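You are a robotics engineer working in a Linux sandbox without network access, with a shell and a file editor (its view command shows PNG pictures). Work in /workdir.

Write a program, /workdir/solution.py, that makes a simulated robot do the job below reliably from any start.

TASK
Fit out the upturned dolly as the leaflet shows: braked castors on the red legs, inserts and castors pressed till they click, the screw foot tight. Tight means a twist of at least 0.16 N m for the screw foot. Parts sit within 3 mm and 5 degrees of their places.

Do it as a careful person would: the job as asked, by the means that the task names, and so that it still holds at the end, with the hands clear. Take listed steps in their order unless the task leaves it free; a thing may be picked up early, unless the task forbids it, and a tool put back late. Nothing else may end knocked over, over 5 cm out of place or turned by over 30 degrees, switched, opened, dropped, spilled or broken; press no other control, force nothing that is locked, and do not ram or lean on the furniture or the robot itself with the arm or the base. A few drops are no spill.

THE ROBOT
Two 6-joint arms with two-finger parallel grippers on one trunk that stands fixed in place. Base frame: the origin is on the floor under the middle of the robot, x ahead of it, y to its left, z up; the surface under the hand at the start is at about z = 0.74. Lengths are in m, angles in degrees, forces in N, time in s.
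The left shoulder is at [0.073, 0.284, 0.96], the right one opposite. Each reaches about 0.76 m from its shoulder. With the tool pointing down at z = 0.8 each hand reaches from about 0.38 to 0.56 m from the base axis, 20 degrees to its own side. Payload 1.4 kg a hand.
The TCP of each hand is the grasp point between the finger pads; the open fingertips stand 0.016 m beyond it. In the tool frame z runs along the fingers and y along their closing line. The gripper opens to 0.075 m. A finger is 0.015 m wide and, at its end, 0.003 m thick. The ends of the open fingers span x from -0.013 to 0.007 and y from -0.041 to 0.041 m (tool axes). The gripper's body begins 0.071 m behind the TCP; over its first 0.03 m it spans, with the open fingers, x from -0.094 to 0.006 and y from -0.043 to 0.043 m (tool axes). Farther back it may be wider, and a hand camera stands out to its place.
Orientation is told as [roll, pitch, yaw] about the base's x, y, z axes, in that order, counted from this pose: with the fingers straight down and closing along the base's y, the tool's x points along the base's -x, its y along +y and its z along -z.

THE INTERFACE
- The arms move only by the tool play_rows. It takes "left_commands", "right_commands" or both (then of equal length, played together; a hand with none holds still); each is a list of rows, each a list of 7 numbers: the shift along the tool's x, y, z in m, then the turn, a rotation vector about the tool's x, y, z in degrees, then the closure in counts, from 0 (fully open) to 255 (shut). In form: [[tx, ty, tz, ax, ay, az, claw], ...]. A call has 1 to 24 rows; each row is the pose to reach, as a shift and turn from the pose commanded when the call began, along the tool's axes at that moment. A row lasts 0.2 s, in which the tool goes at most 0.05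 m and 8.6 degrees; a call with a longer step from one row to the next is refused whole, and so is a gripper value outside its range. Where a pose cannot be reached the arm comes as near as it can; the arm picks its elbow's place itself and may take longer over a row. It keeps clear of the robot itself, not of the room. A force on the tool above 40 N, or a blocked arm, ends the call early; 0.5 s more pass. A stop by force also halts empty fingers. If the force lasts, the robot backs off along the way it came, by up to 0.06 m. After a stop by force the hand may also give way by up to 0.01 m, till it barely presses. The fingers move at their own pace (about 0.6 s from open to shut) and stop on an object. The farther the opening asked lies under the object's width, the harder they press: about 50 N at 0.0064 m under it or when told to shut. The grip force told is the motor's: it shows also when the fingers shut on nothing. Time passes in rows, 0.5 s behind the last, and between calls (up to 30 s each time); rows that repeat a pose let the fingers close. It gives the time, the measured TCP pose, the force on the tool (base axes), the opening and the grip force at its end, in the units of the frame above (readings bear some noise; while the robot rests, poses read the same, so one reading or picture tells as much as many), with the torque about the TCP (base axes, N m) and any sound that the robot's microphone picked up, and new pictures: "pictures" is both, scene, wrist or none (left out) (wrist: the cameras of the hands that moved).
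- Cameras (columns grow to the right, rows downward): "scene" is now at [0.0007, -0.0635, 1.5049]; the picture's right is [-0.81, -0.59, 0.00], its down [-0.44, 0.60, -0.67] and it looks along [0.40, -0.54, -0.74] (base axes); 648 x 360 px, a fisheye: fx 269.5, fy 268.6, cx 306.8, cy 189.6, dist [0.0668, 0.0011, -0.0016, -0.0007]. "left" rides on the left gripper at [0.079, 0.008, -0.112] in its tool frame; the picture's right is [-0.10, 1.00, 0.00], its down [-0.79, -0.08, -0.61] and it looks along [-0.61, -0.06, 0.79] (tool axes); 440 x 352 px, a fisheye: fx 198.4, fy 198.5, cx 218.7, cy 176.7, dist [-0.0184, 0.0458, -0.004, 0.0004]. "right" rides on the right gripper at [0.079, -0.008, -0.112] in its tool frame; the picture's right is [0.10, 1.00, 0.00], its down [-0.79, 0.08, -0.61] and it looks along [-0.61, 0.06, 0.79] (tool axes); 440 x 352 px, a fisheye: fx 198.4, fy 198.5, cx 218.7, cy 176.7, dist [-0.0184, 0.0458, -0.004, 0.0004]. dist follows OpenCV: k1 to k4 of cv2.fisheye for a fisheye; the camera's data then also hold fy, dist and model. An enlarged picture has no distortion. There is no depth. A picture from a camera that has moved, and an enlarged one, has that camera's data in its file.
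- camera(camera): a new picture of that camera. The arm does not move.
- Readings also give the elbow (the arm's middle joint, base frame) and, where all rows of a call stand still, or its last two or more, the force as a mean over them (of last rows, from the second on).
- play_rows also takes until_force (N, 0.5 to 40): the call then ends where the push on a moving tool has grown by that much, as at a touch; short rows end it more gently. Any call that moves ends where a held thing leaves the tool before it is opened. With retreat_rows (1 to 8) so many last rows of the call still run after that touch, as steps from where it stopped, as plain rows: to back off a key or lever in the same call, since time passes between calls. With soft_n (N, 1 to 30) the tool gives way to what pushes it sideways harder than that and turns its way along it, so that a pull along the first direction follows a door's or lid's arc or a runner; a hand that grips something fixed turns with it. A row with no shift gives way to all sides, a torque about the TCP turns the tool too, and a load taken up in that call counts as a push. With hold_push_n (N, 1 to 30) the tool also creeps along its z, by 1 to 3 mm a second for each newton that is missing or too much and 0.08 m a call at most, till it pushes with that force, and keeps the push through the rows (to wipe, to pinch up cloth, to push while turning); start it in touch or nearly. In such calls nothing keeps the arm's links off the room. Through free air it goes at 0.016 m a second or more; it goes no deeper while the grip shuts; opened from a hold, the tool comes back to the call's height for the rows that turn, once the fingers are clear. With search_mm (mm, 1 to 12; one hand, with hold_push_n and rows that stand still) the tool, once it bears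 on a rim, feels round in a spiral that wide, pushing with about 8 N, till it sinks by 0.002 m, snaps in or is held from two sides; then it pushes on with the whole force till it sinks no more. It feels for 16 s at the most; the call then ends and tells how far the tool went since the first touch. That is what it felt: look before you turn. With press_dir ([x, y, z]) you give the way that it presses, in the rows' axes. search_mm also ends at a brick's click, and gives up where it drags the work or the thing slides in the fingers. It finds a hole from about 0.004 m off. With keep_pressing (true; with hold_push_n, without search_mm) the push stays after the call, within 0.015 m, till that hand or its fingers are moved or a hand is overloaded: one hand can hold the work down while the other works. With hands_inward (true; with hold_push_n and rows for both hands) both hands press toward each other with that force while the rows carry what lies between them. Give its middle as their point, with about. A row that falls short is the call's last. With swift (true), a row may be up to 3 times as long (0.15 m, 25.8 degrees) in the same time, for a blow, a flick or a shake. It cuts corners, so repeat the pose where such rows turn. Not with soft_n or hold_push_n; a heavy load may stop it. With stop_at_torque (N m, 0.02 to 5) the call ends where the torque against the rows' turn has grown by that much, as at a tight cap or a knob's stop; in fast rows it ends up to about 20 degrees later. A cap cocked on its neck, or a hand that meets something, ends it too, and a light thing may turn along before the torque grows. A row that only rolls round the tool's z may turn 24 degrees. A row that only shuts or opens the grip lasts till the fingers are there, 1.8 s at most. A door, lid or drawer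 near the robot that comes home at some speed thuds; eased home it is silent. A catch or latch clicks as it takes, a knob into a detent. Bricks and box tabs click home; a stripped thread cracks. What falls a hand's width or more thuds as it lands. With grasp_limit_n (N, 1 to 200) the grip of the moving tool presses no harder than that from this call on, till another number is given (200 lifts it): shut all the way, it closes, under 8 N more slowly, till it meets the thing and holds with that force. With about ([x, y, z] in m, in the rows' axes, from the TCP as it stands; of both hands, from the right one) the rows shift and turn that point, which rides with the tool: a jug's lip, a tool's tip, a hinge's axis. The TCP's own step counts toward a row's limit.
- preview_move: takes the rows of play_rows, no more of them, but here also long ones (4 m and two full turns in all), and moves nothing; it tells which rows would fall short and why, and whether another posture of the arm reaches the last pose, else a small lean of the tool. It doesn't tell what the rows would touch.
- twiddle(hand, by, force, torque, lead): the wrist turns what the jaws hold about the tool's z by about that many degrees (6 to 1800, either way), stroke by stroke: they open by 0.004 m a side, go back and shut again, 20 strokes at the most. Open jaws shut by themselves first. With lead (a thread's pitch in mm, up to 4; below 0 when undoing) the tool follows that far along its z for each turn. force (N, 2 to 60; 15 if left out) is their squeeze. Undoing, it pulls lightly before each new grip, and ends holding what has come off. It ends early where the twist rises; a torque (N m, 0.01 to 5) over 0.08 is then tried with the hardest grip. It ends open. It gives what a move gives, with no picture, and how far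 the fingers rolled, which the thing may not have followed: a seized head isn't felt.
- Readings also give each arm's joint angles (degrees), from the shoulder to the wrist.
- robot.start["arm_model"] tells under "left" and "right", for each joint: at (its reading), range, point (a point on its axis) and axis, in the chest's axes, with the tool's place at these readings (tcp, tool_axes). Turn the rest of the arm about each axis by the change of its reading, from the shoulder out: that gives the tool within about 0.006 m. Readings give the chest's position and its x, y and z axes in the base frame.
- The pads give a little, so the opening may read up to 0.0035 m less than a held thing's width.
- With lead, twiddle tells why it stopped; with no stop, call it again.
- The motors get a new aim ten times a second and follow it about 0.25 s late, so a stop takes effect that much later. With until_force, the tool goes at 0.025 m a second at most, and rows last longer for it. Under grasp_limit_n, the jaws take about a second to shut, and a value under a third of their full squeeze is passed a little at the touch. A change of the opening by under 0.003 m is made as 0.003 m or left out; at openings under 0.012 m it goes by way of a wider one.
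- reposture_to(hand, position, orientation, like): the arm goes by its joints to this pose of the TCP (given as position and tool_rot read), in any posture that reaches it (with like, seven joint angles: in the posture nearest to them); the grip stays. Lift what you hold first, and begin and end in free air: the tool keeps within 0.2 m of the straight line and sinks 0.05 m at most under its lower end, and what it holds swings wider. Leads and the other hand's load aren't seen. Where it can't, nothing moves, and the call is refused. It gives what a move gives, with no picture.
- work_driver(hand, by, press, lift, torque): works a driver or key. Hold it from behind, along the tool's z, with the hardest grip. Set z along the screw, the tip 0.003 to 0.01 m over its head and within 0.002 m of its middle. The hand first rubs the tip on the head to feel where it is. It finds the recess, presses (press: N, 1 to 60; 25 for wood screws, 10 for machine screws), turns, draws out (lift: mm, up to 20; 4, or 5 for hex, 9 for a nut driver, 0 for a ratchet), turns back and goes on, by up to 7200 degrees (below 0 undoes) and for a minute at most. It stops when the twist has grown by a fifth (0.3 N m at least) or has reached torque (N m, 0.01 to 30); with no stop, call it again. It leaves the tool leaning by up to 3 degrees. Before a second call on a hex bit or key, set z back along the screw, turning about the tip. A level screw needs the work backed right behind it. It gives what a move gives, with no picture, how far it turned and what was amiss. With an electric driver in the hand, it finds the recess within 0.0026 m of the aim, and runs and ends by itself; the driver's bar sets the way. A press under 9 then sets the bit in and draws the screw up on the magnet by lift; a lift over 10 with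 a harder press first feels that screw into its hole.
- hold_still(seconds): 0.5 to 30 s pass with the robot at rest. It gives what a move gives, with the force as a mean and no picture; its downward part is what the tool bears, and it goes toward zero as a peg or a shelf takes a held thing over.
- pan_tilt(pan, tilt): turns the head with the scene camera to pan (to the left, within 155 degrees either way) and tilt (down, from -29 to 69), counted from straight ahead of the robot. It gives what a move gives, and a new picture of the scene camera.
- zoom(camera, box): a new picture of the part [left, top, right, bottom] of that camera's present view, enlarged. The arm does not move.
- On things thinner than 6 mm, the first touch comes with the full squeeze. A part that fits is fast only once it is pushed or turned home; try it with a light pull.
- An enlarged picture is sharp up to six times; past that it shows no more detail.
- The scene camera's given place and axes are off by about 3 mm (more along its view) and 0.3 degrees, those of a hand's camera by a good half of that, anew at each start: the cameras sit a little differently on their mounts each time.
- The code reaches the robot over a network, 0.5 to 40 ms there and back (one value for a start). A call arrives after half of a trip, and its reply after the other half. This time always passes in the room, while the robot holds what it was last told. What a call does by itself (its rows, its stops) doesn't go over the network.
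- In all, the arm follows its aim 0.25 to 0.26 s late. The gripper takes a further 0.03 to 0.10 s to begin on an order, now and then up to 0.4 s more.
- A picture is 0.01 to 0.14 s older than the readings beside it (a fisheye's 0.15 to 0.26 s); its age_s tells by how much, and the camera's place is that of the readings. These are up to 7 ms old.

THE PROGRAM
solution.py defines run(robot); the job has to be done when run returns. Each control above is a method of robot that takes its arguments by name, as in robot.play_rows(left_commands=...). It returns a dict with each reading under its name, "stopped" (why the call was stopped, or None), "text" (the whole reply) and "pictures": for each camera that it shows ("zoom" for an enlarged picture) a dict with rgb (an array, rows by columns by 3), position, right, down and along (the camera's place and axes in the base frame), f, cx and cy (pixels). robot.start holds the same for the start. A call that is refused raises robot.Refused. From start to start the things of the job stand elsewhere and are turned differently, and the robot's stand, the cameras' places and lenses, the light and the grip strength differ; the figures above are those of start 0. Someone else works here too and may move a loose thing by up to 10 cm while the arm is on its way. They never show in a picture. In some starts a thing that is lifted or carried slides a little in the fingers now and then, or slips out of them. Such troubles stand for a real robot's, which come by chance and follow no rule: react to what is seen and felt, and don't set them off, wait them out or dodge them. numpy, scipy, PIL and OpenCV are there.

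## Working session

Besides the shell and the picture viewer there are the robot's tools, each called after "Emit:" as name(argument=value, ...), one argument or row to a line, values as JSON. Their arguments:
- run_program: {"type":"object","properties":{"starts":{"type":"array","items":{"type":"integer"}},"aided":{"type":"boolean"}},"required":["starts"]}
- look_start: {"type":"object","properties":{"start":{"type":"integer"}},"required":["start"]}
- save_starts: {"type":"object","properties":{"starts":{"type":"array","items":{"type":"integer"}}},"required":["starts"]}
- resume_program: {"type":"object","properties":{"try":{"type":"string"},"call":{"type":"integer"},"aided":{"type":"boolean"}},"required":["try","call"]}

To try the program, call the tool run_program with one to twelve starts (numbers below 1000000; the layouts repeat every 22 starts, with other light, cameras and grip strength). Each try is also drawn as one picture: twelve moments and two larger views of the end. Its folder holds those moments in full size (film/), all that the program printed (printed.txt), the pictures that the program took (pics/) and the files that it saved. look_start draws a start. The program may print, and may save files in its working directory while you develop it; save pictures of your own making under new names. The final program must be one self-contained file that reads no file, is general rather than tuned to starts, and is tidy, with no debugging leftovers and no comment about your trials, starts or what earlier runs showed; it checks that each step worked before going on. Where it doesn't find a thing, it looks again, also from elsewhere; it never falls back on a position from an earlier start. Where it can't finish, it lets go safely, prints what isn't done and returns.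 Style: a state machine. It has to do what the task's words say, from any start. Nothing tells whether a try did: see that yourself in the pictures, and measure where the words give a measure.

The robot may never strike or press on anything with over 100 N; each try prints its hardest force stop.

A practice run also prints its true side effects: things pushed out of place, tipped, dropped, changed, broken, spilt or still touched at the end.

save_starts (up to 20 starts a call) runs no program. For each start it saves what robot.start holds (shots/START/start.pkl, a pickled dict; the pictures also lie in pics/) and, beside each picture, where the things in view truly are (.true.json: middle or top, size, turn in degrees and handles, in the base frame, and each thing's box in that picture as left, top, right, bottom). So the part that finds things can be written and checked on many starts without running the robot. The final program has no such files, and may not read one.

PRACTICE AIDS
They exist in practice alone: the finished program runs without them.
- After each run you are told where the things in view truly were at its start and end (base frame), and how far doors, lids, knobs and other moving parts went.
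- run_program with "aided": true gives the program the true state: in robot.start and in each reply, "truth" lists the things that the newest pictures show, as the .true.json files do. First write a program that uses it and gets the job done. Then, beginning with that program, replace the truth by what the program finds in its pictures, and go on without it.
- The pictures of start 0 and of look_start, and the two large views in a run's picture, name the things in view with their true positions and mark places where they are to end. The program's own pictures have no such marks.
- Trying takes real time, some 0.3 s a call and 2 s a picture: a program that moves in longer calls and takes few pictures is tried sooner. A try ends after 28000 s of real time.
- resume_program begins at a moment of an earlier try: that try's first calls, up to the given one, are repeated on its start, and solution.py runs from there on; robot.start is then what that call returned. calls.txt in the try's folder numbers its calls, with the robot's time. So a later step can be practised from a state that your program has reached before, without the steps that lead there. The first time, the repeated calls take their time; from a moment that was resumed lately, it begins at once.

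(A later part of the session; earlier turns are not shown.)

```bash
cd /workdir; cat src/h_plan.py src/i_eyes.py
```

```text
# ---------------------------------------------------------------- choosing grips and places

PLAY = 0.013        # by which the open fingers are wider than the part
MOST_LEAN = 53      # degrees that the tool may be off pointing down
SLIDES = (15, 25, 33, 41)    # millimetres by which the dolly may be drawn away from the rack
SIGHT = np.array([(*np.multiply((79, -8, -172), k) + (0, 0, 5), 6) for k in np.linspace(0.15, 0.7, 9)]) * MM
LANES = Kind("lanes", None, None,
             [box((RAIL_END, RAIL_END + 70), (-26, 26), (0, 40), turn(Z, end) @ at(y=y))
              for end in (0, 180) for y in (-RAIL_Y, RAIL_Y)])


def way_out(kind, T, gap=0.0):
    """Shifts that take a part out of its seat at T, from a gap on, and then to where it can be seen in the hand."""
    out = T[:3, 2] * max(kind.depth + 0.007 - gap, 0.015)
    return np.array([out / 2, out, out + Z * (0.006 if T[2, 2] > 0.5 else 0.045)])


class Move:
    """A part, the grip to take it by, and its goal: a seat, or else a pose on the table."""

    def __init__(self, cost, part, grip, width, seat=None, place=None):
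        self.cost, self.part, self.grip, self.width, self.seat, self.place = cost, part, grip, width, seat, place


def lean(poses):
    """Degrees by which tools are off pointing straight down."""
    return np.arccos(np.clip(-poses[..., 2, 2], -1, 1)) / DEG


def askew(kind, T):
    """Degrees by which a part at T is off the nearest way in which it can rest."""
    ups = np.array([(rest @ other)[2, :3] for rest in kind.rests for other in kind.turns])
    return np.arccos(np.clip((T[..., 2, :3] @ ups.T).max(-1), -1, 1)) / DEG


def best_grip(costs, part, seat=None, place=None):
    k = costs.argmin()
    return Move(costs[k], part, part.kind.grips[k], part.kind.widths[k], seat, place)


def cheapest(moves):
    return min((move for move in moves if move and np.isfinite(move.cost)), key=lambda move: move.cost, default=None)


class Planner:
    """Weighs the ways to handle the parts as things stand; an impossible way costs infinitely much."""

    def __init__(self, hand, bench, *ignored):
        self.hand, self.bench, self.ignored = hand, bench, ignored
        self.least = 1.5 * MM if hand.part is None else -0.3 * MM    # room asked for round the fingertips
        self.spaces = functools.lru_cache(None)(self._spaces)

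    def _spaces(self, part):
        """Apart from the part in hand: the dolly with its parts and the table, and all the rest."""
        work = self.bench.work()
        return Space([thing for thing in work if thing is not part]), self.bench.space(part, *work, *self.ignored, table=False)

    def effort(self, tools, widths, way, part=None):
        """The cost of taking or leaving a part with the tool at each of these poses."""
        work, others = self.spaces(part)
        cost = np.full(len(tools), np.inf)
        for width in np.unique(widths):
            which = np.flatnonzero((widths == width) & (lean(tools) < MOST_LEAN))
            poses = np.array([tools[which] @ shift(z=-back) for back in (0, 0.02, STAND_OFF)]
                             + [pose(step) @ tools[which] for step in (0 * Z, *way)])
            room = self.hand.room(poses).min(0)
            which, poses, room = which[room > 3], poses[:, room > 3], room[room > 3]
            if len(which) == 0:
                continue
            gap, touch = np.ones((2, len(which)))
            for group, balls in ((poses[:3], hand_balls(width + PLAY)), (poses[3:], hand_balls(width))):
                tips, flat = balls[:, 2] > -0.025, group.reshape(-1, 4, 4)
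                free = np.minimum(others.clearance(flat, balls), work.clearance(flat, balls[~tips]))
                gap = np.minimum(gap, free.reshape(group.shape[:2]).min(0))
                touch = np.minimum(touch, work.clearance(flat, balls[tips]).reshape(group.shape[:2]).min(0))
            total = lean(tools[which]) + 2.0 * np.maximum(12 - room, 0) + 0.7 * np.maximum(12 - gap / MM, 0) ** 2
            cost[which] = np.where((gap > 2 * MM) & (touch > self.least), total, np.inf)
        return cost

    def taking(self, part, T=None, grips=slice(None)):
        """The cost of each grip on a part where it lies, or if it lay at T."""
        tools = (part.T if T is None else T) @ part.kind.grips[grips]
        unseen = np.any([space.clearance(tools, SIGHT) < 0 for space in self.spaces(part)], axis=0)
        return self.effort(tools, part.kind.widths[grips], part.way if T is None else UPWARD, part) + 40 * unseen

    def seating(self, seat, grips, widths, part=None):
        """The cost of each grip at a seat, for each turn of the part that fits there."""
        kind, T = seat.kind, self.bench.dolly.T @ seat.T
        way = way_out(kind, T)
        blocked = self.spaces(part)[1].clearance(np.array([pose(step) @ T for step in way]), kind.balls()).min() < 3 * MM
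        tools = (T @ kind.turns[:, None] @ grips).reshape(-1, 4, 4)
        cost = self.effort(tools, np.tile(widths, len(kind.turns)), way, part) + 2 * lean(tools) * (kind is not BUFFER)
        return cost.reshape(len(kind.turns), -1) + (np.inf if blocked else 0)

    def fitting(self, part, seat):
        return self.seating(seat, part.kind.grips, part.kind.widths, part).min(0)

    def direct(self, part, seats):
        """The best way to take a part straight to one of the seats."""
        taking = self.taking(part)
        return cheapest(best_grip(taking + self.fitting(part, seat), part, seat) for seat in seats)

    def places(self, part):
        """Places on the table that are free for a part and well within reach, the best first."""
        dolly = self.bench.dolly.T
        spots = np.array([shift(x, y, TABLE) for x in np.arange(0.22, 0.5, 0.025) for y in np.arange(-0.76, 0.05, 0.025)])
        kept = [Thing(LANES, dolly)] + [Thing(DOLLY, dolly @ at(x)) for x in SLIDES[1::2]]
        ball = np.array([[0, 0, 0.01, part.kind.radius]])
        free = np.minimum(self.bench.space(part, table=False).clearance(spots, ball) - 0.008,
                          Space(kept, table=False).clearance(spots, ball))
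        reach = np.linalg.norm(spots[:, :2, 3] - self.hand.arm.base[:2, 3], axis=1)
        rank = np.abs(reach - 0.39) - 3 * free + 0.2 * np.linalg.norm(spots[:, :3, 3] - part.middle(), axis=1)
        return spots[np.argsort(rank)[free[np.argsort(rank)] > 0][:12]]

    def laying(self, part, T, grips, widths):
        """The cost of each grip for laying a part down at T, for each of its turns."""
        tools = (T @ part.kind.turns[:, None] @ grips).reshape(-1, 4, 4)
        return self.effort(tools, np.tile(widths, len(part.kind.turns)), UPWARD, part).reshape(len(part.kind.turns), -1)

    def best_place(self, part, grips, widths, costs, onward):
        """Cost, grip and pose for laying a part where it is easy to take again; onward is each grip's later cost."""
        kind, again = part.kind, np.flatnonzero(np.isfinite(onward))
        best = (np.inf, 0, None)
        for rest in kind.rests[:2] if len(again) else ():
            if not np.any(lean(rest @ kind.turns[:, None] @ grips) < MOST_LEAN):
                continue
            for tried, spot in enumerate(self.places(part)):
                for T in (spot @ turn(Z, yaw) @ pose(-carry(rest, kind.middle) * (1, 1, 0)) @ rest for yaw in range(0, 360, 30)):
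                    later = (self.taking(part, T, again) + onward[again]).min()
                    if later + costs.min() < best[0]:
                        cost = self.laying(part, T, grips, widths) + costs + later
                        way, grip = np.unravel_index(cost.argmin(), cost.shape)
                        best = min(best, (cost.min(), grip, T @ kind.turns[way]), key=lambda entry: entry[0])
                if tried >= 2 and np.isfinite(best[0]):
                    break
            if np.isfinite(best[0]):
                break
        return best

    def any_place(self, move):
        """Where the held part can be set down if not level: as near to a rest as the hand can hold it, or else low."""
        hand, kind = self.hand, self.hand.part.kind
        tools = np.array([hand_pose(0, 0, 0, yaw, tilt, roll) for yaw in range(0, 360, 30)
                          for tilt in range(-20, 51, 10) for roll in (-20, 0, 20)])
        lowest = np.min([(balls[:, :3] @ tools[:, 2, :3].T - balls[:, 3:]).min(0)
                         for balls in (hand.balls(), hand_balls(move.width + PLAY))], 0)
        middles = tools[:, :3, :3] @ carry(hand.hold, kind.middle)
        tools[:, :3, 3] = -np.c_[middles[:, :2], lowest - 1.5 * MM]
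        awkward = 3 * askew(kind, tools @ hand.hold) if kind.rests else 3 * (middles[:, 2] - lowest) / MM
        for spot in self.places(hand.part):
            cost = self.effort(spot @ tools, np.full(len(tools), move.width), UPWARD) + awkward
            if np.isfinite(cost.min()):
                return Move(cost.min(), hand.part, inverse(hand.hold), move.width, place=spot @ tools[cost.argmin()] @ hand.hold)
        return None

    def by_the_table(self, part, seats):
        """The best way to lay a part down so that it can go to one of the seats; with no seats, just aside."""
        kind, taking = part.kind, self.taking(part)
        first = np.argsort(taking)[:min(np.isfinite(taking).sum(), 6)]
        onward = np.min([self.fitting(part, seat) for seat in seats], 0) if seats else np.zeros(len(taking))
        cost, grip, T = self.best_place(part, kind.grips[first], kind.widths[first], taking[first], onward)
        return Move(cost + 40, part, kind.grips[first[grip]], kind.widths[first[grip]], place=T) if T is not None else None

    def onward(self, move):
        """Where the held part can go, held as it is: to its seat or place if possible, or else to a free place."""
        part, grips, widths = self.hand.part, inverse(self.hand.hold)[None], np.array([round(self.hand.arm.width, 3)])
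        if move.seat is not None:
            cost = self.seating(move.seat, grips, widths)[:, 0]
            goal = self.bench.dolly.T @ move.seat.T @ part.kind.turns[cost.argmin()]
            if np.isfinite(cost.min()):
                return Move(cost.min(), part, grips[0], move.width, move.seat, goal)
        elif move.place is not None and np.isfinite(self.laying(part, move.place, grips, widths)[0, 0]):
            return move
        cost, _, T = self.best_place(part, grips, widths, np.zeros(1), np.zeros(len(part.kind.grips)))
        return cheapest([Move(cost, part, grips[0], move.width, place=T)]) or self.any_place(move)

    def poking(self, seat):
        """The best way to push a part home with the fingertips."""
        kind, T = seat.kind, self.bench.dolly.T @ seat.T
        cost = self.effort(T @ kind.pokes, kind.poke_widths, way_out(kind, T), seat.part)
        return cheapest([Move(cost.min(), seat.part, kind.pokes[cost.argmin()], kind.poke_widths[cost.argmin()], seat, T)])

    def best_move(self, parts, seats):
        move = cheapest(self.direct(part, seats) for part in parts)
        if move is None or move.cost > 70:
            return cheapest([move] + [self.by_the_table(part, seats) for part in parts])
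        return move

    def aside(self, things, near):
        """A move that takes one of the things out of the way, the one nearest to some points first."""
        for thing in sorted(things, key=lambda t: np.linalg.norm(t.middle() - near, axis=1).min()):
            move = self.by_the_table(thing, [])
            if move is not None:
                return move
        return None


def seat_cost(planner, seats):
    return max(planner.seating(seat, seat.kind.grips, seat.kind.widths).min() for seat in seats)


def room_needed(hand, bench, seats, start):
    """Where to slide the dolly, at most to the last of SLIDES from its start, to free the seats; None if not at all."""
    here, small = bench.dolly.T, bench.loose(BUFFER, INSERT, RING)
    gone = (inverse(start) @ here)[0, 3] / MM
    options = [(seat_cost(Planner(hand, bench, *small), seats) - 15, None)]
    for x in SLIDES:
        if x > gone + 8:
            bench.move_dolly(here @ at(x - gone))
            if not in_the_way(bench, bench.dolly.T, bench.of(LEAFLET) + bench.of(RACK)):
                options.append((seat_cost(Planner(hand, bench, *small), seats) + 0.3 * x, bench.dolly.T))
    bench.move_dolly(here)
    return min(options, key=lambda option: option[0])[1]


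def in_the_way(bench, goal, things):
    """The things that the dolly would run into on its way to the goal."""
    way = np.array([bench.dolly.T] + list(line_between(bench.dolly.T, goal, 0.01))) @ inverse(bench.dolly.T)
    swept = Space([Thing(thing.kind, T @ thing.T) for T in way for thing in bench.work()], table=False)
    return [thing for thing in things if swept.clearance(thing.T[None], thing.kind.balls())[0] < 6 * MM]


def next_move(hand, bench, seats, home):
    """The next thing to do toward filling the open seats of a step, or None; home is where the dolly first stood."""
    kind, planner = seats[0].kind, Planner(hand, bench)
    targets = np.array([(bench.dolly.T @ seat.T)[:3, 3] for seat in seats])
    if kind is BUFFER and len(seats) == 2 and seats[0].T[0, 3] < 0:
        goal = room_needed(hand, bench, seats, home)
        if goal is not None:
            obstacles = in_the_way(bench, goal, bench.loose())
            if obstacles:
                return planner.aside(obstacles, targets)
            return cheapest([best_grip(planner.taking(bench.dolly), bench.dolly, place=goal)])
    parts = bench.loose(kind)
    move = planner.best_move(parts, seats)
    if move is None or move.cost > 160:
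        near = np.r_[targets, [part.middle() for part in parts]]
        for thing in sorted(bench.loose(BUFFER, INSERT, RING), key=lambda t: np.linalg.norm(t.middle() - targets, axis=1).min()):
            if np.sort(np.linalg.norm(thing.middle() - near, axis=1))[int(thing in parts)] < 0.17:
                freed = Planner(hand, bench, thing).best_move([part for part in parts if part is not thing], seats)
                if freed is not None and (move is None or freed.cost < move.cost - 60):
                    return planner.aside([thing], near) or move
    return move


# ---------------------------------------------------------------- keeping track with the cameras

class Eyes:
    """Keeps the bench and the hand's calibration in step with what the cameras show."""

    def __init__(self, hand, bench):
        self.hand, self.bench, self.model = hand, bench, hand.model
        self.upset = set()    # kinds of which a part has gone astray and may have toppled

    def blockers(self, *but):
        held = [] if self.hand.part in (None, *but) else self.hand.load().solids()
        return self.hand.solids() + held + self.bench.solids(*but)

    def missing(self, kind):
        """How many parts of a kind are not surely accounted for."""
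        known = sum(thing.kind is kind and thing.sure for thing in self.bench.things + [self.hand.part] if thing)
        return sum(seat.kind is kind for seat in self.bench.seats()) - known

    def any_missing(self):
        return any(self.missing(kind) for kind in PARTS)

    def scene_views(self, pan, tilt):
        """The head camera's whole picture, and enlargements along the table."""
        robot = self.hand.robot
        picture = self.hand.arm.note(robot.pan_tilt(pan=pan, tilt=tilt))["pictures"]["scene"]
        return [View(picture)] + [View(zoom_on(robot, "scene", picture, camera_pose(picture), np.array([0.42, y, TABLE]), 0.27))
                                  for y in (-0.38, -0.06, -0.68)]

    def find_fixtures(self, views):
        """Finds the dolly, the leaflet and the rack; one that is known is corrected if it has clearly been moved."""
        bench = self.bench
        for kind, order in ((DOLLY, (1, 0)), (LEAFLET, (0,)), (RACK, (2, 0))):
            known = bench.of(kind)
            blockers = self.blockers(*bench.work() if known and kind is DOLLY else known)
            found = next((thing for k in order for thing in search(kind, views[k], blockers, 1)), None)
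            if found and not known:
                bench.things.append(found)
                if kind is DOLLY:
                    bench.dolly = found
                    self.model.put_dolly(found.T, 0, 0)
            elif found and np.linalg.norm(found.middle() - known[0].middle()) > 0.02:
                if kind is DOLLY:
                    self.model.put_dolly(pose(self.model.base()[:3, 3] - self.hand.arm.base[:3, 3]) @ found.T, 8, 1)
                    bench.move_dolly(self.model.dolly())
                else:
                    known[0].T = found.T

    def find_parts(self, view, sure):
        """Adds the missing parts that a view shows."""
        for rack in self.bench.of(RACK):
            if any(self.missing(kind) for kind in (FOOT, PLAIN, BRAKED)):
                self.add(search_rack(rack, view, self.blockers(rack)), sure)
        for kind in PARTS:
            if self.missing(kind) and kind.rests:
                self.add(search(kind, view, self.blockers(), self.missing(kind), sure and kind in self.upset), sure)

    def add(self, parts, sure):
        for part in parts:
            if self.missing(part.kind):
                part.sure = sure
                self.bench.things.append(part)
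        self.bench.forget(part for part in self.bench.loose() if not part.sure and not self.missing(part.kind))

    def in_sight(self, thing, view):
        """Whether a view would show most of a thing's outline."""
        middle = thing.middle()
        if (middle - view.camera[:3, 3]) @ view.camera[:3, 2] < 0.05 or not view.shows(view.pixels(middle), 25):
            return False
        whole, seen = (len(thing.kind.shape.outline(thing.T, view, others)[0]) for others in ([], self.blockers(thing)))
        return seen > 0.7 * whole

    def relocate(self, thing, view, reach):
        """The fit of a thing within reach mm of where it is thought to be, or None."""
        fit = locate(thing.kind, spun(thing), view, self.blockers(thing), reach, thing.propped)
        if fit is not None:
            fit.T = nearest_turn(thing.kind, fit.T, thing.T)
        return fit

    def trim(self, thing, view):
        """Corrects the pose of a thing that is known to within a few millimetres; tells whether that worked."""
        prior = belief(3, 4) if thing.propped else lying_belief(thing.T, 3, 1.2, 0.5, 4)
        fit = fit_shape(thing.kind.shape, thing.T, [view], prior, (4, 2, 1, 0.6), self.blockers(thing))
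        if fit.good(thing.kind.likeness - 0.1):
            thing.T = fit.T
        return thing.T is fit.T

    def refresh(self, view):
        """Corrects the places of the things in a view, forgets the parts that are gone and looks for the missing."""
        for part in self.bench.loose():
            if self.in_sight(part, view):
                fit = self.relocate(part, view, 15)
                if fit and fit.good(part.kind.likeness):
                    part.T, part.sure = levelled(view, fit.T, part.T[2, 3]), True
                elif fit is None and np.linalg.norm(part.middle() - view.camera[:3, 3]) < 0.36:
                    self.bench.forget([part])
        self.find_parts(view, True)

    def find_dolly(self, view, q=None):
        """Fits the dolly in a view of the hand's camera and learns from it; gives the pose that this view shows."""
        model, dolly = self.model, self.bench.dolly
        q = self.hand.arm.q if q is None else q
        guess, view = model.dolly(), view.taken_from(model.camera(q))
        blockers = self.blockers(dolly) if q is self.hand.arm.q else hand_solids(model.tool(q), OPENING)
        model.put_dolly(guess, 0.25, 0.08)
        fit = fit_shape(DOLLY.shape, guess, [view], model.dolly_belief(q) / 9, (4, 2, 1, 0.6), blockers)
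        if fit.expected < 30:
            return guess
        if not fit.good(0.62, 20):
            prior = np.linalg.inv(np.linalg.inv(model.dolly_belief(q) / 9) + np.linalg.inv(belief((8, 8, 1), (0.1, 0.1, 3))))
            start = slide_to_match(DOLLY.shape, guess, view, blockers, 25, 3)[1]
            fit = max(fit, fit_shape(DOLLY.shape, guess, [view], prior, (8, 5, 3, 2, 1, 0.6), blockers, start),
                      key=lambda other: other.share)
            if not fit.good(0.5, 25):
                raise Astray("the dolly is not where it was")
        seen = inverse(view.camera) @ fit.T
        if model.surprise(q, seen, fit.information) > 40:
            model.put_dolly(guess, 6, 2)
        model.learn(q, seen, fit.information)
        self.bench.move_dolly(model.dolly())
        return model.camera(q) @ seen

    def find_load(self, view):
        """Measures how the part sits between the fingers; where the picture is unclear, the last measure stays."""
        hand = self.hand
        view, shape, guess = view.taken_from(self.model.camera()), hand.load_shape(), hand.load().T
        blockers = self.blockers(hand.part)
        fit, looser = (fit_shape(shape, guess, [view], belief(2.5, degrees), (4, 3, 2, 1, 0.6, 0.5), blockers)
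                       for degrees in (0.7 if hand.part.kind is BUFFER else 2, 5))
        fit = looser if looser.worth() > 1.1 * fit.worth() else fit
        if not fit.good(hand.part.kind.likeness + 0.08):
            for tilt in range(-40, 41, 10):
                leaning = hand.tool() @ at(z=8) @ turn(Y, tilt) @ at(z=-8) @ hand.hold
                start = slide_to_match(shape, leaning, view, blockers, 10, 1)[1]
                other = fit_shape(shape, leaning, [view], belief(4, 6), (4, 3, 2, 1, 0.6, 0.5), blockers, start)
                between = abs((inverse(hand.tool()) @ other.T)[1, 3] - hand.hold[1, 3]) < 0.004
                if between and other.good(hand.part.kind.likeness) and other.worth() > 1.08 * fit.worth():
                    fit = other
        if fit.good(0.5):
            hand.hold = inverse(hand.tool()) @ fit.T

    def seated(self, seat, view):
        """The pose of a seat's part in the frame of the seat, or None if it does not show there."""
        part, kind = seat.part, seat.kind
        dolly = self.find_dolly(view)
        view, home, blockers = view.taken_from(self.model.camera()), dolly @ seat.T, self.blockers(part)
        now = dolly @ inverse(self.bench.dolly.T) @ part.T
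        guesses = [now @ turn(Z, yaw) for yaw in (0, 15, 30)] if kind is FOOT else [now]
        prior = belief((1, 1, 2), (1, 1, 0.7) if kind in (BUFFER, INSERT) else (2, 2, 8))
        fits = [fit_shape(kind.shape, T, [view], prior, (3, 2, 1, 0.6), blockers) for T in guesses]
        if not any(fit.good(0.66) for fit in fits):
            fits += [fit_shape(kind.shape, home @ shift(z=out), [view], belief(3, 8), (5, 3, 2, 1, 0.6), blockers)
                     for out in np.arange(0, kind.depth + 0.004, 0.004)]
        if not any(fit.good(0.66) for fit in fits):
            for side, tilt in itertools.product(range(0, 360, 45), (12, 25)):
                cocked = home @ shift(z=kind.depth - 0.004) @ turn(Z, side) @ turn(X, tilt) @ turn(Z, -side)
                start = slide_to_match(kind.shape, cocked, view, blockers, 10, 1.5)[1]
                fits.append(fit_shape(kind.shape, cocked, [view], belief(5, 10), (5, 3, 2, 1, 0.6), blockers, start))
        fit = max(fits, key=lambda other: other.share * min(other.found, 40))
        return nearest_turn(kind, inverse(home) @ fit.T, I) if fit.good(0.5, 20) else None

    def viewpoint_for(self, thing):
        """A pose of the hand from which the camera sees the most of a part, with the dolly round it."""
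        poses = self.hand.viewpoints(thing.middle(), 0.11, self.bench.space())[:40]
        lens, others = View(self.hand.robot.start["pictures"]["right"]), self.bench.solids(thing)
        shown = [len(thing.kind.shape.outline(thing.T, lens.taken_from(T @ self.model.mount()), others)[0]) - k / 2
                 for k, T in enumerate(poses)]
        if not shown:
            raise Trouble(f"no free place to look at the {thing.kind.name} from")
        return poses[np.argmax(shown)]
```

```bash
cd /workdir; ls runs | tail -12; cat dev/log.py; cat dev/x_drop.py; cat dev/rp.py
```

```text
034_start6
034_start7
034_start8
034_start9
035_start12
035_start6
036_start17
036_start18
036_start19
036_start6
036_start7
036_start9


# ---- development log
import os, pickle, time, traceback
from PIL import Image
np.set_printoptions(precision=2, suppress=True, linewidth=170)
U6=np.r_[[1e3]*3,[1/DEG]*3]
LOG=open('log.txt','w',buffering=1)
def log(*a): print(*a,file=LOG)
_KNOWN=('time','position','tool_rot','ft_force','ft_torque','width','finger_force','joint angles','elbow','joints allow','chest','head pan','mean force')
class _Robot:
    def __init__(s,r): s.r=r; s.start=r.start; s.Refused=r.Refused; s.n=0; s.p=0
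    def __getattr__(s,name):
        f=getattr(s.r,name)
        def call(**k):
            s.n+=1; r=f(**k); s.p+=name=='zoom'; extra=[l for l in r.get('text','').split('\n') if l and not any(w in l.split(':')[0] for w in _KNOWN)]
            if extra and name not in('zoom','camera'): log('   !',s.n,name,extra)
            return r
        return call
def _wrap(cls,name,after):
    old=getattr(cls,name)
    def new(s,*a,**k):
        pre=(s.hand.hold, s.model.dolly(), s.hand.tool(), getattr(a[0],'T',None) if a else None, s.model.tool(s.hand.arm.q)) if cls is Eyes else None
        if cls is Eyes and name!='find_parts': _snap(s,name,a)
        try: r=old(s,*a,**k)
        except Exception as e:
            after(s,e,a,pre); raise
        after(s,r,a,pre); return r
    setattr(cls,name,new)
_fits=[]
SET=open('settle.txt','w',buffering=1)
_shaken=shaken
_play=Hand.play
def _hplay(s,aims,**k):
    r=_play(s,aims,**k)
    if len(aims)>=6 and np.allclose(aims[-2]-aims[-1],.6*TREMOR): _print(s.robot.n,*np.r_[aims[-1]-s.bias,s.bias,s.arm.q-aims[-1],s.arm.force].round(2),file=SET)
    return r
Hand.play=_hplay
_zoom=Hand.zoom
def _hzoom(s,*a):
    v=_zoom(s,*a); v.n=s.robot.p; return v
Hand.zoom=_hzoom
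os.makedirs('snap',exist_ok=True)
def _snap(s,name,a):
    if any(isinstance(x,View) and not hasattr(x,'n') for x in a): return
    _module(); j=s.hand.job; j.arm.reply={k:v for k,v in j.arm.reply.items() if k!='pictures'}
    try:
        with open('snap/%d_%s.pkl'%(s.hand.robot.p,name),'wb') as f: _P(f).dump((j,a))
    except Exception as e: log('snap failed',repr(e))
_fs=fit_shape
def fit_shape(*a,**k):
    f=_fs(*a,**k); _fits.append(f); return f
def _best():
    f=max(_fits,key=lambda f:f.share*min(f.found,60),default=None); n=len(_fits); _fits.clear(); return 'none' if f is None else '%d/%.2f x%d'%(f.found,f.share,n)
def _pic(s): return '#%d'%s.hand.robot.p
_wrap(Eyes,'find_dolly',lambda s,r,a,p: log('   dolly',_pic(s),_best(),r if isinstance(r,Exception) else (to_step(inverse(p[1])@s.model.dolly())*U6)[[0,1,5]],'' if isinstance(r,Exception) else 'local %s'%(((r@inverse(s.model.dolly())@s.hand.tool())[:3,3]-s.hand.tool()[:3,3])*1e3)))
_wrap(Eyes,'find_load',lambda s,r,a,p: log('   load',_pic(s),_best(),r or '',(s.hand.hold[:3,3]-p[0][:3,3])*1e3,to_step(s.hand.hold@inverse(p[0]))[3:]/DEG,'w %.1f'%(s.hand.arm.width*1e3)))
_wrap(Eyes,'seated',lambda s,r,a,p: log('   seated',_pic(s),a[0].kind.name,_best(),to_step(r)*U6 if isinstance(r,np.ndarray) else r,'fast' if a[0].fast else ''))
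_wrap(Eyes,'relocate',lambda s,r,a,p: log('   reloc',_pic(s),a[0].kind.name,a[0].middle()[:2].round(2),_best(),np.r_[(carry(r.T,a[0].kind.middle)-a[0].middle())*1e3,apart(r.T,a[0].T)[1]].round(1) if isinstance(r,Fit) else r) if s.hand.state is not State.SEARCH or not (isinstance(r,Fit) and r.good(a[0].kind.likeness)) else _best())
_wrap(Eyes,'trim',lambda s,r,a,p: log('   trim',_pic(s),_best(),r,(a[0].T[:3,3]-p[3][:3,3])@p[2][:3,:3]*1e3))
_wrap(Eyes,'find_parts',lambda s,r,a,p: (_best(),log('   parts',_pic(s),'missing',[s.missing(k) for k in PARTS])))
_wrap(Hand,'settle',lambda s,r,a,p: log('   settle',(inverse(a[0])@s.tool())[:3,3]*1e3))
_creep=Hand.creep
def creep(s,poses,point=None,force=0):
    r=_creep(s,poses,point,force)
    if s.state in(State.INSERT,State.PLUG,State.PRESS,State.POKE,State.TIGHTEN) and s.job.move.place is not None:
        m=s.job.move; T=s.tool()@(s.hold if s.part else inverse(m.grip) if s.state is State.POKE else s.hold)
        d=T[:3,3]-m.place[:3,3]; ax=m.place[:3,2]; side=unit(np.cross(Z,ax)) if abs(ax[2])<.5 else X
        if s.state is State.TIGHTEN: log('      twist %.2f'%s.arm.twist)
        else: log('      F %.1f gap %.1f side %.1f up %.1f'%(np.linalg.norm(np.atleast_2d(force)[-1]),d@ax*1e3,d@side*1e3,d@np.cross(ax,side)*1e3),s.arm.force)
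    return r
Hand.creep=creep
_step=Job.step
def _logged(s,state):
    s.hand.state=state; m=s.move; t0=time.process_time()
    log('%s t=%.0f call=%d'%(state.name,s.arm.reply['time'],s.robot.n), '%s -> %s cost %.0f lean %.0f'%(m.part.kind.name+str(m.part.middle()[:2].round(2)),m.seat.where if m.seat else m.place[:2,3].round(2),m.cost,np.arccos(min(1,-(m.part.T@m.grip)[2,2]))/DEG) if state is State.LOOK else 'twist %.2f'%s.arm.twist if state in(State.RELEASE,State.SCREW,State.TIGHTEN) else '')
    if state is State.CHOOSE: _save(s)
    return _step(s,state)
_KINDS={k.name:k for k in PARTS+(DOLLY,RACK,LEAFLET,TRUNK)}
class _P(pickle.Pickler):
    def persistent_id(s,o): return o.name if isinstance(o,Kind) else 'robot' if isinstance(o,_Robot) else ('S',o.name) if isinstance(o,State) else ('V',o.n,o.camera.tolist()) if isinstance(o,View) else None
class _U(pickle.Unpickler):
    def persistent_load(s,k): return s.robot if k=='robot' else State[k[1]] if isinstance(k,tuple) else _KINDS[k]
    def find_class(s,m,n): return globals()[n] if n in globals() and isinstance(globals()[n],type) and not m.startswith('numpy') else super().find_class(m,n)
def _module():
    import sys,types
    m=sys.modules.get(Job.__module__)
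    if m is None or getattr(m,'Job',None) is not Job:
        m=types.ModuleType(Job.__module__); m.__dict__.update(globals()); sys.modules[Job.__module__]=m
def _save(s):
    _module()
    try:
        reply=s.arm.reply; s.arm.reply={k:v for k,v in reply.items() if k!='pictures'}
        lens={k:v for k,v in s.robot.start['pictures']['right'].items()}
        with open('job_%d.pkl'%s.robot.n,'wb') as f: _P(f).dump((s,lens))
    except Exception as e: log('save failed',repr(e))
def _load(path,robot):
    with open(path,'rb') as f:
        u=_U(f); u.robot=robot; J,lens=u.load()
    robot.start=dict(robot.start,pictures={'right':lens}); return J
Job.step=_logged
_print=print
def print(*a,**k):
    _print(*a,**k)
    if 'file' not in k: _print('>>>',*a,file=LOG)
def run(robot):
    if robot.start['time']>1:
        J=_load(RESUME,_Robot(robot)); state=State.CHOOSE
        while state is not State.END: state=J.step(state)
        return
    J=Job(_Robot(robot))
    J.hand.job=J
    J.run()
RESUME=None

# dev: drop each of some parts once, halfway on its way
_dropped={}
_travel=Hand.travel
def _dtravel(s,goal,space):
    j=s.job
    if s.part is not None and s.part.kind in DROP and j.move.seat is not None and j.move.seat not in _dropped and s.state is State.CARRY:
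        _dropped[j.move.seat]=1
        corners=s.route(s.joints(goal),space); aims=[q for a,b in zip(corners,corners[1:]) for q in eased(a,b)]
        k=int(len(aims)*np.random.default_rng(len(_dropped)+int(s.arm.reply['time'])).uniform(.25,.9))+1
        s.play(aims[:k]); s.fingers(s.arm.width+.02); s.fingers(s.arm.width-.035 if s.arm.width>.04 else 0.013)
        print('DROP',s.part.kind.name,s.load().middle())
        s.arm.width=0.005
        raise Trouble('dropped')
    return _travel(s,goal,space)
Hand.travel=_dtravel
DROP=(RING,INSERT,BUFFER)
from dv import *
import io,os
_KINDS={k.name:k for k in PARTS+(DOLLY,RACK,LEAFLET,TRUNK)}
class Stub:
    Refused=Exception
class _U(pickle.Unpickler):
    def persistent_load(s,k): return s.robot if k=='robot' else _KINDS[k] if isinstance(k,str) else State[k[1]] if k[0]=='S' else View(load(zooms(s.run)[k[1]]),np.array(k[2]))
    def find_class(s,m,n): return globals()[n] if n in globals() and isinstance(globals()[n],type) and not m.startswith('numpy') else super().find_class(m,n)
def unp(path):
    with open(path,'rb') as f:
        u=_U(f); u.run=path.split('/runs/')[1].split('/')[0]; u.robot=Stub(); u.robot.start={'pictures':{'right':load('/workdir/start0/pics/000_right')}}; return u.load()
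def job(run,n): return unp(f'/workdir/runs/{run}/job_{n}.pkl')[0]
def jobs(run): return sorted(int(f.split('_')[-1][:-4]) for f in glob.glob(f'/workdir/runs/{run}/job_*.pkl'))
def clear(J,T,width,part=None):
    for t in J.bench.things+[J.bench.trunk]:
        if t is part: continue
        c=Space([t],table=False).clearance(T[None],hand_balls(width))[0]
        if c<.02: print('   ',t.kind.name,t.middle().round(3),'%.1f'%(c*1e3))
def view_of(run,n,J):
    p=load(zooms(run)[n]); v=View(p)
    if v.camera[2,3]>1.35: return v,[]
    st=load(f'/workdir/runs/{run}/pics/000_right') if glob.glob(f'/workdir/runs/{run}/pics/000_right*') else None
    mount=shift(.079,-.008,-.112)@pose(axes=J.arm.mount[:3,:3])
    q=joint_angles(inverse(J.arm.base)@v.camera@inverse(mount))
    return v.taken_from(J.hand.model.camera(q)),hand_solids(J.hand.model.tool(q),OPENING)
def snap(run,n,name): return unp(f'/workdir/runs/{run}/snap/{n}_{name}.pkl')
```

```bash
cd /workdir; cat src/d_things.py
```

```text
# ---------------------------------------------------------------- the things of the job (sizes in mm)
# A part's origin is where it bears on its seat, and it goes in along its -z.

I = np.eye(4)
RAIL_END, RAIL_Y, LEG_X, LEG_TOP, BOSS_TOP, TUBE = 160, 90, 122, 65, 55, 12.5
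RACK_TOP, RACK_SLOTS = 30, (-124, -62, 0, 62, 124)
UPWARD = np.array([0.02 * Z, 0.04 * Z])


def at(x=0.0, y=0.0, z=0.0):
    return shift(x * MM, y * MM, z * MM)


def sections(*rows):
    """Sections of a body from rows of (z, half width, corner radius), or of (z, radius) where it is round."""
    return [tuple(np.array(v) * MM for v in (row[0], row[1], row[-1])) for row in rows]


def box(x, y, z, T=I):
    """A box for the collision checks, from its extents: its pose and half sizes."""
    low, high = np.array([x, y, z], float).T
    return T @ at(*(low + high) / 2), (high - low) / 2 * MM


def dolly_shape():
    shape, tube = Shape(3 * MM, gloss=0.55), (TUBE, 3.6)
    for sy in (-1, 1):
        shape.body(at(0, sy * RAIL_Y, TUBE) @ turn(Y, 90), sections((-RAIL_END, *tube), (RAIL_END, *tube)), "blue",
                   ends=(False, False))
        for sx in (-1, 1):
            end = at(sx * RAIL_END, sy * RAIL_Y, TUBE) @ turn(Y, 90 * sx)
            shape.mouth(end, 10.5 * MM, 0.8 * MM, "light", "light")
            points, normals, tangents = section(TUBE * MM, 3.5 * MM, shape.spacing)
            shape.edge(end, points, tangents, normals, Z, 0, None, "blue")
            top = normals @ end[2, :3] > 0.9
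            shape.edge(end, points[top], tangents[top], normals[top], Z, 0, "blue")
            leg = at(sx * LEG_X, sy * RAIL_Y)
            shape.body(leg, sections((2 * TUBE, TUBE, 2.3), (LEG_TOP, TUBE, 2.3)), "red" if sx > 0 else "blue",
                       ends=(False, True))
            shape.mouth(leg @ at(z=LEG_TOP), 10.5 * MM, 0.8 * MM, "light", "light")
    for x in (-75, 0, 75):
        shape.body(at(x, 0, TUBE) @ turn(X, 90), sections((-74.5, *tube), (74.5, *tube)), "blue", ends=(False, False))
    shape.body(I, sections((2 * TUBE, 10.5), (BOSS_TOP, 10.5)), "light", ends=(False, True))
    return shape.mouth(at(z=BOSS_TOP), 5 * MM, 5 * MM, "light", "light")


def buffer_shape():
    shape = Shape(1 * MM)
    shape.body(I, sections((-14, 8.6, 2), (-10, 10.4, 2), (0, 10.4, 2)), "black", ends=(True, False))
    return shape.body(I, sections((0, 12.45, 1.5), (13.5, 12.45, 1.5), (16, 9.85, 1.5)), "black")


def foot_shape():
    shape = Shape(1.5 * MM)
    shape.body(I, sections((-20, 4), (-18, 5), (0, 5)), "steel", ends=(True, False))
    shape.body(I, sections((0, 8.2), (6, 8.2)), "steel")
    shape.body(I, sections((6, 5), (54, 5)), "steel", ends=(False, False))
    shape.solids.append(Solid(prism(sections((54.3, 19.2), (65.7, 19.2)))))
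    angle = np.arange(96)[:, None] * np.pi / 48
    lobes = (20 + 0.75 * np.cos(8 * angle)) * (X * np.cos(angle) + Y * np.sin(angle)) * MM
    tangents = unit(np.roll(lobes, -1, 0) - np.roll(lobes, 1, 0))
    shape.edge(at(z=66), lobes, tangents, Z, np.cross(tangents, Z), 0, "black", "light")
    shape.edge(at(z=54), lobes, tangents, np.cross(tangents, Z), -Z, 0, "black")
    return shape


def ring_shape():
    shape = Shape(1.5 * MM)
    shape.body(I, sections((0, 25), (3, 28), (13, 28), (16, 25)), "yellow", creases={2: "light"},
               hole=sections((-1, 13.85, 1), (17, 13.85, 1)))
    for face in (at(z=14.4), at(z=1.6) @ turn(X, 180)):
        shape.mouth(face, 13.15 * MM, 2.2 * MM, "yellow", "light", flare=1)
    return shape


def insert_shape():
    shape = Shape(1 * MM)
    shape.body(I, sections((-21, 9.1, 1), (-19, 10.3, 1), (0, 10.3, 1)), "white", ends=(True, False))
    shape.body(I, sections((0, 12.5, 1.9), (10, 12.5, 1.9), (11, 11.5, 1.9)), "white",
               hole=sections((-1, 6.5), (13, 6.5)))
    return shape.mouth(at(z=9.3), 5.7 * MM, 5.7 * MM, "light", "light", flare=1)


def castor_shape(braked):
    shape = Shape(1.5 * MM)
    shape.body(I, sections((-22, 4), (-20, 5), (0, 5)), "steel", ends=(True, False))
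    shape.body(I, sections((0, 18), (10, 18), (12, 16)), "steel", creases={1: "steel", 2: "steel"})
    wheel = at(14.3, 0, 42) @ turn(X, 90)
    shape.body(wheel, sections((-9, 22), (-6, 25), (6, 25), (9, 22)), "grey")
    fork = np.array([(-16, 11), (17, 11), (23.8, 42), (19.3, 49.2), (9.3, 49.2), (4.8, 42)]) * MM
    for side, y in ((0, 13), (180, -11.3)):
        shape.body(wheel @ turn(X, side), sections((8, 15.2), (9.3, 15.2)), "light", ends=(False, True),
                   creases={1: "light"})
        shape.plate(at(y=y) @ turn(X, 90), fork, 1.7 * MM, "steel")
    if braked:
        shape.body(at(45.5, 0, 17) @ turn(Y, 77), sections((-28, (2, 10.5), 1), (0, (2, 10.5), 1)), "red",
                   ends=(False, True))
    return shape


def finger_shape():
    """The outlines of the wide open fingers, in the tool's frame."""
    shape = Shape(1.5 * MM)
    outer = np.array([(7, 41.05, 14), (7, 43.15, 2), (7, 45.25, -10), (7, 53.55, -30)])
    inner = np.array([(6, 36.95, 15), (-8, 38.15, 15), (-20, 38.45, 2), (-34, 39.65, -12), (-50, 40.95, -28)])
    tip = np.array([(7, 38, 16.6), (7, 40.5, 16.6)])
    for side in (-1, 1):
        for line, faces in ((outer, (X, side * Y)), (inner, (-side * Y, unit(Z - X / 2))), (tip, (X, Z))):
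            points = line * (1, side, 1) * MM
                shape.line(I, a, b, *faces, 0, "black")
    return shape


def pinch(T, tilt):
    """The tool's pose with its pads on T's z axis, leaning by tilt, and its lowest corner at T's level."""
    leaning = turn(Y, -tilt) @ pose(axes=FLIPPED) @ at(z=-12)
    corners = carry(leaning, np.array([(7, 0, 16), (-8, 0, 16)]) * MM)
    return T @ shift(z=-corners[:, 2].min()) @ leaning


def upright_grips(level, yaws, tilts, width, T=I):
    """Grips as (pose of the tool in the part's frame, width between the pads)."""
    return [(T @ pinch(at(z=level) @ turn(Z, yaw), tilt), width) for yaw in yaws for tilt in tilts]


def edge_grips(behind, width):
    """Grips on a lying buffer with the fingers' straight edge so far behind its shoulder."""
    grips = []
    for side, tilt in itertools.product(SQUARE, (-20, -10, 0, 10, 20, 30, 40)):
        grip = pinch(at(z=-9 + max(tilt, 0) / 4), tilt)
        (x0, _, z0), (x1, _, z1) = carry(grip, np.array([(7, 0, 16), (7, 0, -20)]) * MM)
        edge = min(x0, np.interp(TUBE * MM, (z0, z1), (x0, x1)))
        grips.append((turn(Z, side) @ turn(Y, -90) @ shift(behind * MM - edge) @ grip, width))
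    return grips


def turning_grips():
    """Grips on a lying buffer from every side, by which it can be laid down anew."""
    return [grip for side in SQUARE for x, yaws, width in ((6, (0,), 25), (8, (180,), 25), (1, (90, 270), 30))
            for grip in upright_grips(-8, yaws, (0, 15, 30, 40, 47), width, turn(Z, side) @ turn(Y, -90) @ at(x))]


class Kind:
    """A sort of thing: its looks, its bulk, and for a part how it lies, is held and goes in.

    Pokes are like grips, with the fingertips behind the part to push it home."""

    def __init__(self, name, shape, colour, boxes, rests=(I,), turns=(0,), grips=(), pokes=(), depth=0, squeeze=200,
                 nudge=10, soft=False, clicks=False, likeness=0.7, solidity=0.0):
        self.name, self.shape, self.colour, self.boxes, self.rests = name, shape, colour, boxes, rests
        self.turns = np.array([turn(Z, angle) for angle in turns])
        self.grips, self.widths = np.array([g[0] for g in grips]), np.array([g[1] for g in grips]) * MM
        self.pokes, self.poke_widths = np.array([g[0] for g in pokes]), np.array([g[1] for g in pokes]) * MM
        self.depth, self.squeeze, self.soft, self.clicks, self.likeness = depth * MM, squeeze, soft, clicks, likeness
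        self.nudge, self.solidity = nudge, solidity
        grid = np.array(list(itertools.product((-1, 0, 1), repeat=3)))
        self.points = np.vstack([carry(T, half * grid) for T, half in boxes])
        self.middle = (self.points.min(0) + self.points.max(0)) / 2
        self.radius = np.linalg.norm(self.points - self.middle, axis=1).max()

    def balls(self, T=I):
        return np.pad(carry(T, self.points), ((0, 0), (0, 1)))


def castor_kind(name, braked):
    boxes = [box((-5, 5), (-5, 5), (-22, 0)), box((-18, 18), (-18, 18), (0, 12)), box((-13, 24), (-15, 15), (12, 49)),
             box((-10, 39), (-9, 9), (32, 52)), box((-3, 31), (-9, 9), (20, 66))]
    return Kind(name, castor_shape(braked), "grey", boxes + [box((18, 46), (-11, 11), (9, 19))] * braked, rests=[],
                grips=upright_grips(31, (90, 270), (-15, 0, 15, 30, 45), 50, at(14.3)),
                pokes=upright_grips(66.5, (0, 180), (0,), 4, at(14.3)), depth=22, clicks=True, likeness=0.58)


SQUARE = (0, 90, 180, 270)
WIDE = (-TUBE, TUBE)
DOLLY = Kind("dolly", dolly_shape(), "blue",
             [box((-RAIL_END, RAIL_END), WIDE, (0, 25), at(y=y)) for y in (-RAIL_Y, RAIL_Y)]
             + [box(WIDE, (-RAIL_Y, RAIL_Y), (0, 25), at(x)) for x in (-75, 0, 75)]
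             + [box(WIDE, WIDE, (0, LEG_TOP), at(x, y)) for x in (-LEG_X, LEG_X) for y in (-RAIL_Y, RAIL_Y)]
             + [box((-11, 11), (-11, 11), (0, BOSS_TOP))],
             grips=[g for x in (-75, 75) for g in upright_grips(7, (90, 270), (0,), 25, at(x))], likeness=0.55)
RACK = Kind("rack", Shape(4 * MM).body(I, sections((0, (33, 153), 0.5), (RACK_TOP, (33, 153), 0.5)), "wood"), "wood",
            [box((-33, 33), (-153, 153), (0, RACK_TOP))], turns=(0, 180), likeness=0.33)
LEAFLET = Kind("leaflet", Shape(8 * MM).plate(turn(Y, -60), np.array([(0, -210), (297, -210), (297, 210), (0, 210)]) * MM,
                                              0.5 * MM, "paper"), "white",
               [box((0, 297), (-210, 210), (-30, 2), turn(Y, -60))], likeness=0.55)
BUFFER = Kind("end buffer", buffer_shape(), "black", [box(WIDE, WIDE, (0, 16)), box((-10, 10), (-10, 10), (-14, 0))],
              rests=[at(z=TUBE) @ turn(Y, 90), at(z=16) @ turn(Y, 180), at(z=14)], turns=SQUARE,
              grips=edge_grips(2.5, 25) + turning_grips(), pokes=edge_grips(16, 13), depth=14, squeeze=20, nudge=4.5,
              soft=True, solidity=0.75)
FOOT = Kind("screw foot", foot_shape(), "black",
            [box((-5, 5), (-5, 5), (-20, 0)), box((-8, 8), (-8, 8), (0, 54)), box((-19, 19), (-19, 19), (54, 66))],
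            rests=[], turns=range(0, 360, 45), grips=upright_grips(50, range(0, 360, 45), (0,), 42), depth=20,
            squeeze=20, likeness=0.58)
RING = Kind("bumper ring", ring_shape(), "yellow",
            [box((-26, 26), (-11, 11), (0, 16), turn(Z, angle)) for angle in (0, 45, 90, 135)], turns=SQUARE,
            grips=upright_grips(3, range(0, 360, 15), (0, 15, 30, 40), 56),
            pokes=upright_grips(16, SQUARE, (0,), 36), depth=40, squeeze=16, nudge=7, soft=True, solidity=0.6)
INSERT = Kind("leg insert", insert_shape(), "white", [box(WIDE, WIDE, (0, 11)), box((-10, 10), (-10, 10), (-21, 0))],
              rests=[at(z=21), at(z=12.4) @ turn(Y, 83.5), at(z=11) @ turn(Y, 180)], turns=SQUARE,
              grips=upright_grips(4.5, SQUARE, (-15, 0, 15, 30, 45), 25)
              + upright_grips(-9, SQUARE, (45,), 25, turn(X, 180)),
              pokes=upright_grips(11, SQUARE, (0,), 15), depth=21, clicks=True, solidity=0.25)
PLAIN, BRAKED = castor_kind("plain castor", False), castor_kind("braked castor", True)
PARTS = (FOOT, PLAIN, BRAKED, RING, INSERT, BUFFER)
FINGERS = finger_shape()


class Thing:
    """A thing on the table; a part that has been fitted has a seat. It is sure once the hand's camera has seen it."""

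    def __init__(self, kind, T):
        self.kind, self.T, self.seat, self.sure = kind, T, None, False
        self.propped, self.way = False, UPWARD    # whether it lies otherwise than on the table, and how it comes free

    def middle(self):
        return carry(self.T, self.kind.middle)

    def solids(self):
        return [solid.moved(self.T, 1.5 * MM) for solid in self.kind.shape.solids]


class Seat:
    """A place on the dolly that takes a part."""

    def __init__(self, kind, T, where):
        self.kind, self.T, self.where = kind, T, where
        self.part, self.fast, self.done = None, False, False    # fast: the part has clicked or is tight


def leaflet_steps():
    """The seats in the dolly's frame (red legs toward +x), step by step as the leaflet shows them."""
    corners = [(sx, sy, f"{'red' if sx > 0 else 'blue'} corner {k + 1}") for sx in (-1, 1)
               for k, sy in enumerate((-1, 1))]

    def on_legs(kind, z, ends=(-1, 1)):
        return [Seat(kind, at(sx * LEG_X, sy * RAIL_Y, z), where) for sx, sy, where in corners if sx in ends]

    def in_rails(end):
        return [Seat(BUFFER, at(sx * RAIL_END, sy * RAIL_Y, TUBE) @ turn(Y, 90 * sx), where)
                for sx, sy, where in corners if sx == end]

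    return [in_rails(1), in_rails(-1), [Seat(FOOT, at(z=BOSS_TOP), "middle boss")], on_legs(RING, 2 * TUBE),
            on_legs(INSERT, LEG_TOP), on_legs(PLAIN, LEG_TOP + 11, (-1,)), on_legs(BRAKED, LEG_TOP + 11, (1,))]
```

```bash
cd /workdir/runs/036_start18; grep -n "" log.txt | tail -n +$(( $(grep -n "braked castor\[" log.txt | tail -1 | cut -d: -f1) - 3 )) | head -70 | cut -c1-260; tail -30 calls.txt | cut -c1-200
```

```text
474:LOOK t=1244 call=625 braked castor[ 0.48 -0.11] -> red corner 2 cost 23 lean 2
475:   reloc #110 braked castor [ 0.48 -0.11] 223/0.76 x4 [ 8.8 -3.5  1.   1.1]
476:CHOOSE t=1251 call=628 
477:LOOK t=1251 call=628 braked castor[ 0.49 -0.12] -> red corner 2 cost 26 lean 1
478:   reloc #111 braked castor [ 0.49 -0.12] 227/0.75 x3 [0.3 0.5 0.5 0.3]
479:GRASP t=1254 call=630 
480:   trim #112 220/0.75 x1 True [1.03 0.07 0.38]
481:   settle [-0.07 -0.48  0.68]
482:CARRY t=1265 call=636 
483:   load #113 179/0.67 x2  [1.89 0.08 2.49] [-0.17  0.05  0.71] w 49.0
484:   load #114 175/0.66 x11  [ 0.02 -0.    0.2 ] [0.01 0.08 0.09] w 49.0
485:   dolly #114 78/0.89 x2 [ 3.57  5.   -0.05] local [-0.25 -0.29  2.12]
486:INSERT t=1272 call=640 
487:   settle [-12.88  -6.83   4.11]
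488:      F 0.0 gap 18.8 side 1.5 up -1.6 [-8.6  5.2 -2.8]
489:      F 0.0 gap 12.7 side -0.1 up 1.2 [-3.6  1.9 -1.8]
490:      F 0.0 gap 3.9 side -0.1 up 1.5 [-0.9 -0.3 -1.7]
491:      F 0.0 gap 0.3 side -1.4 up 0.8 [-9.6  6.4 -3.2]
492:PRESS t=1293 call=651 
493:   ! 652 play_rows ['heard: snap']
494:      F 17.0 gap -6.9 side 0.6 up -1.2 [ 6.8 -2.8 13.6]
495:RELEASE t=1294 call=652 twist -0.17
496:CHECK t=1299 call=655 
497:   dolly #115 82/0.79 x2 [11.84 29.08  0.69] local [-0.78 -1.79  1.39]
498:   seated #115 braked castor 225/0.74 x8 [ 2.84 -9.08 15.62  1.72 -2.92 -1.28] fast
499:POKE t=1299 call=656 
500:>>> poke: no room to push the braked castor home
501:RECOVER t=1299 call=656 
502:   ! 658 reposture_to ['stops so far: 1, the hardest at 40 N', 'stopped (right hand): the force on the tool passed its limit at 40 N (the readings are from after the stop); the commanded pose is now the measured one']
503:   ! 659 play_rows ['stops so far: 1, the hardest at 40 N']
504:>>> recover: a pose is out of reach
505:RECOVER t=1304 call=659 
506:   ! 660 hold_still ['stops so far: 1, the hardest at 40 N']
507:   ! 661 reposture_to ['stops so far: 1, the hardest at 40 N']
508:   ! 662 play_rows ['stops so far: 1, the hardest at 40 N']
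509:>>> recover: a pose is out of reach
510:RECOVER t=1308 call=662 
511:   ! 663 hold_still ['stops so far: 1, the hardest at 40 N']
512:   ! 664 reposture_to ['stops so far: 1, the hardest at 40 N']
513:   ! 665 play_rows ['stops so far: 1, the hardest at 40 N']
514:>>> recover: a pose is out of reach
515:RECOVER t=1311 call=665 
516:   ! 666 hold_still ['stops so far: 1, the hardest at 40 N']
517:   ! 667 reposture_to ['stops so far: 1, the hardest at 40 N']
518:   ! 668 play_rows ['stops so far: 1, the hardest at 40 N']
519:>>> recover: a pose is out of reach
520:RECOVER t=1315 call=668 
521:   ! 669 hold_still ['stops so far: 1, the hardest at 40 N']
522:   ! 670 reposture_to ['stops so far: 1, the hardest at 40 N']
523:   ! 671 play_rows ['stops so far: 1, the hardest at 40 N']
524:>>> recover: a pose is out of reach
525:RECOVER t=1318 call=671 
526:   ! 672 hold_still ['stops so far: 1, the hardest at 40 N']
527:   ! 673 reposture_to ['stops so far: 1, the hardest at 40 N']
528:   ! 674 play_rows ['stops so far: 1, the hardest at 40 N']
529:>>> recover: a pose is out of reach
530:RECOVER t=1322 call=674 
531:   ! 675 hold_still ['stops so far: 1, the hardest at 40 N']
532:   ! 676 reposture_to ['stops so far: 1, the hardest at 40 N']
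533:   ! 677 play_rows ['stops so far: 1, the hardest at 40 N']
534:>>> recover: a pose is out of reach
535:RECOVER t=1325 call=677 
536:   ! 678 hold_still ['stops so far: 1, the hardest at 40 N']
537:   ! 679 reposture_to ['stops so far: 1, the hardest at 40 N']
538:   ! 680 play_rows ['stops so far: 1, the hardest at 40 N']
539:>>> recover: a pose is out of reach
540:RECOVER t=1329 call=680 
541:   ! 681 hold_still ['stops so far: 1, the hardest at 40 N']
542:   ! 682 reposture_to ['stops so far: 1, the hardest at 40 N']
543:   ! 683 play_rows ['stops so far: 1, the hardest at 40 N']
663 1309.1 s hold_still
664 1309.8 s reposture_to
665 1311.1 s play_rows
666 1312.6 s hold_still
667 1313.3 s reposture_to
668 1314.7 s play_rows
669 1316.2 s hold_still
670 1316.9 s reposture_to
671 1318.2 s play_rows
672 1319.8 s hold_still
673 1320.5 s reposture_to
674 1321.8 s play_rows
675 1323.3 s hold_still
676 1324.0 s reposture_to
677 1325.4 s play_rows
678 1326.9 s hold_still
679 1327.6 s reposture_to
680 1328.9 s play_rows
681 1330.4 s hold_still
682 1331.2 s reposture_to
683 1332.5 s play_rows
684 1334.0 s hold_still
685 1334.7 s reposture_to
686 1336.0 s play_rows
687 1337.6 s hold_still
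688 1338.3 s reposture_to
689 1339.6 s play_rows
690 1341.1 s hold_still
691 1341.8 s reposture_to
692 1343.2 s play_rows
```

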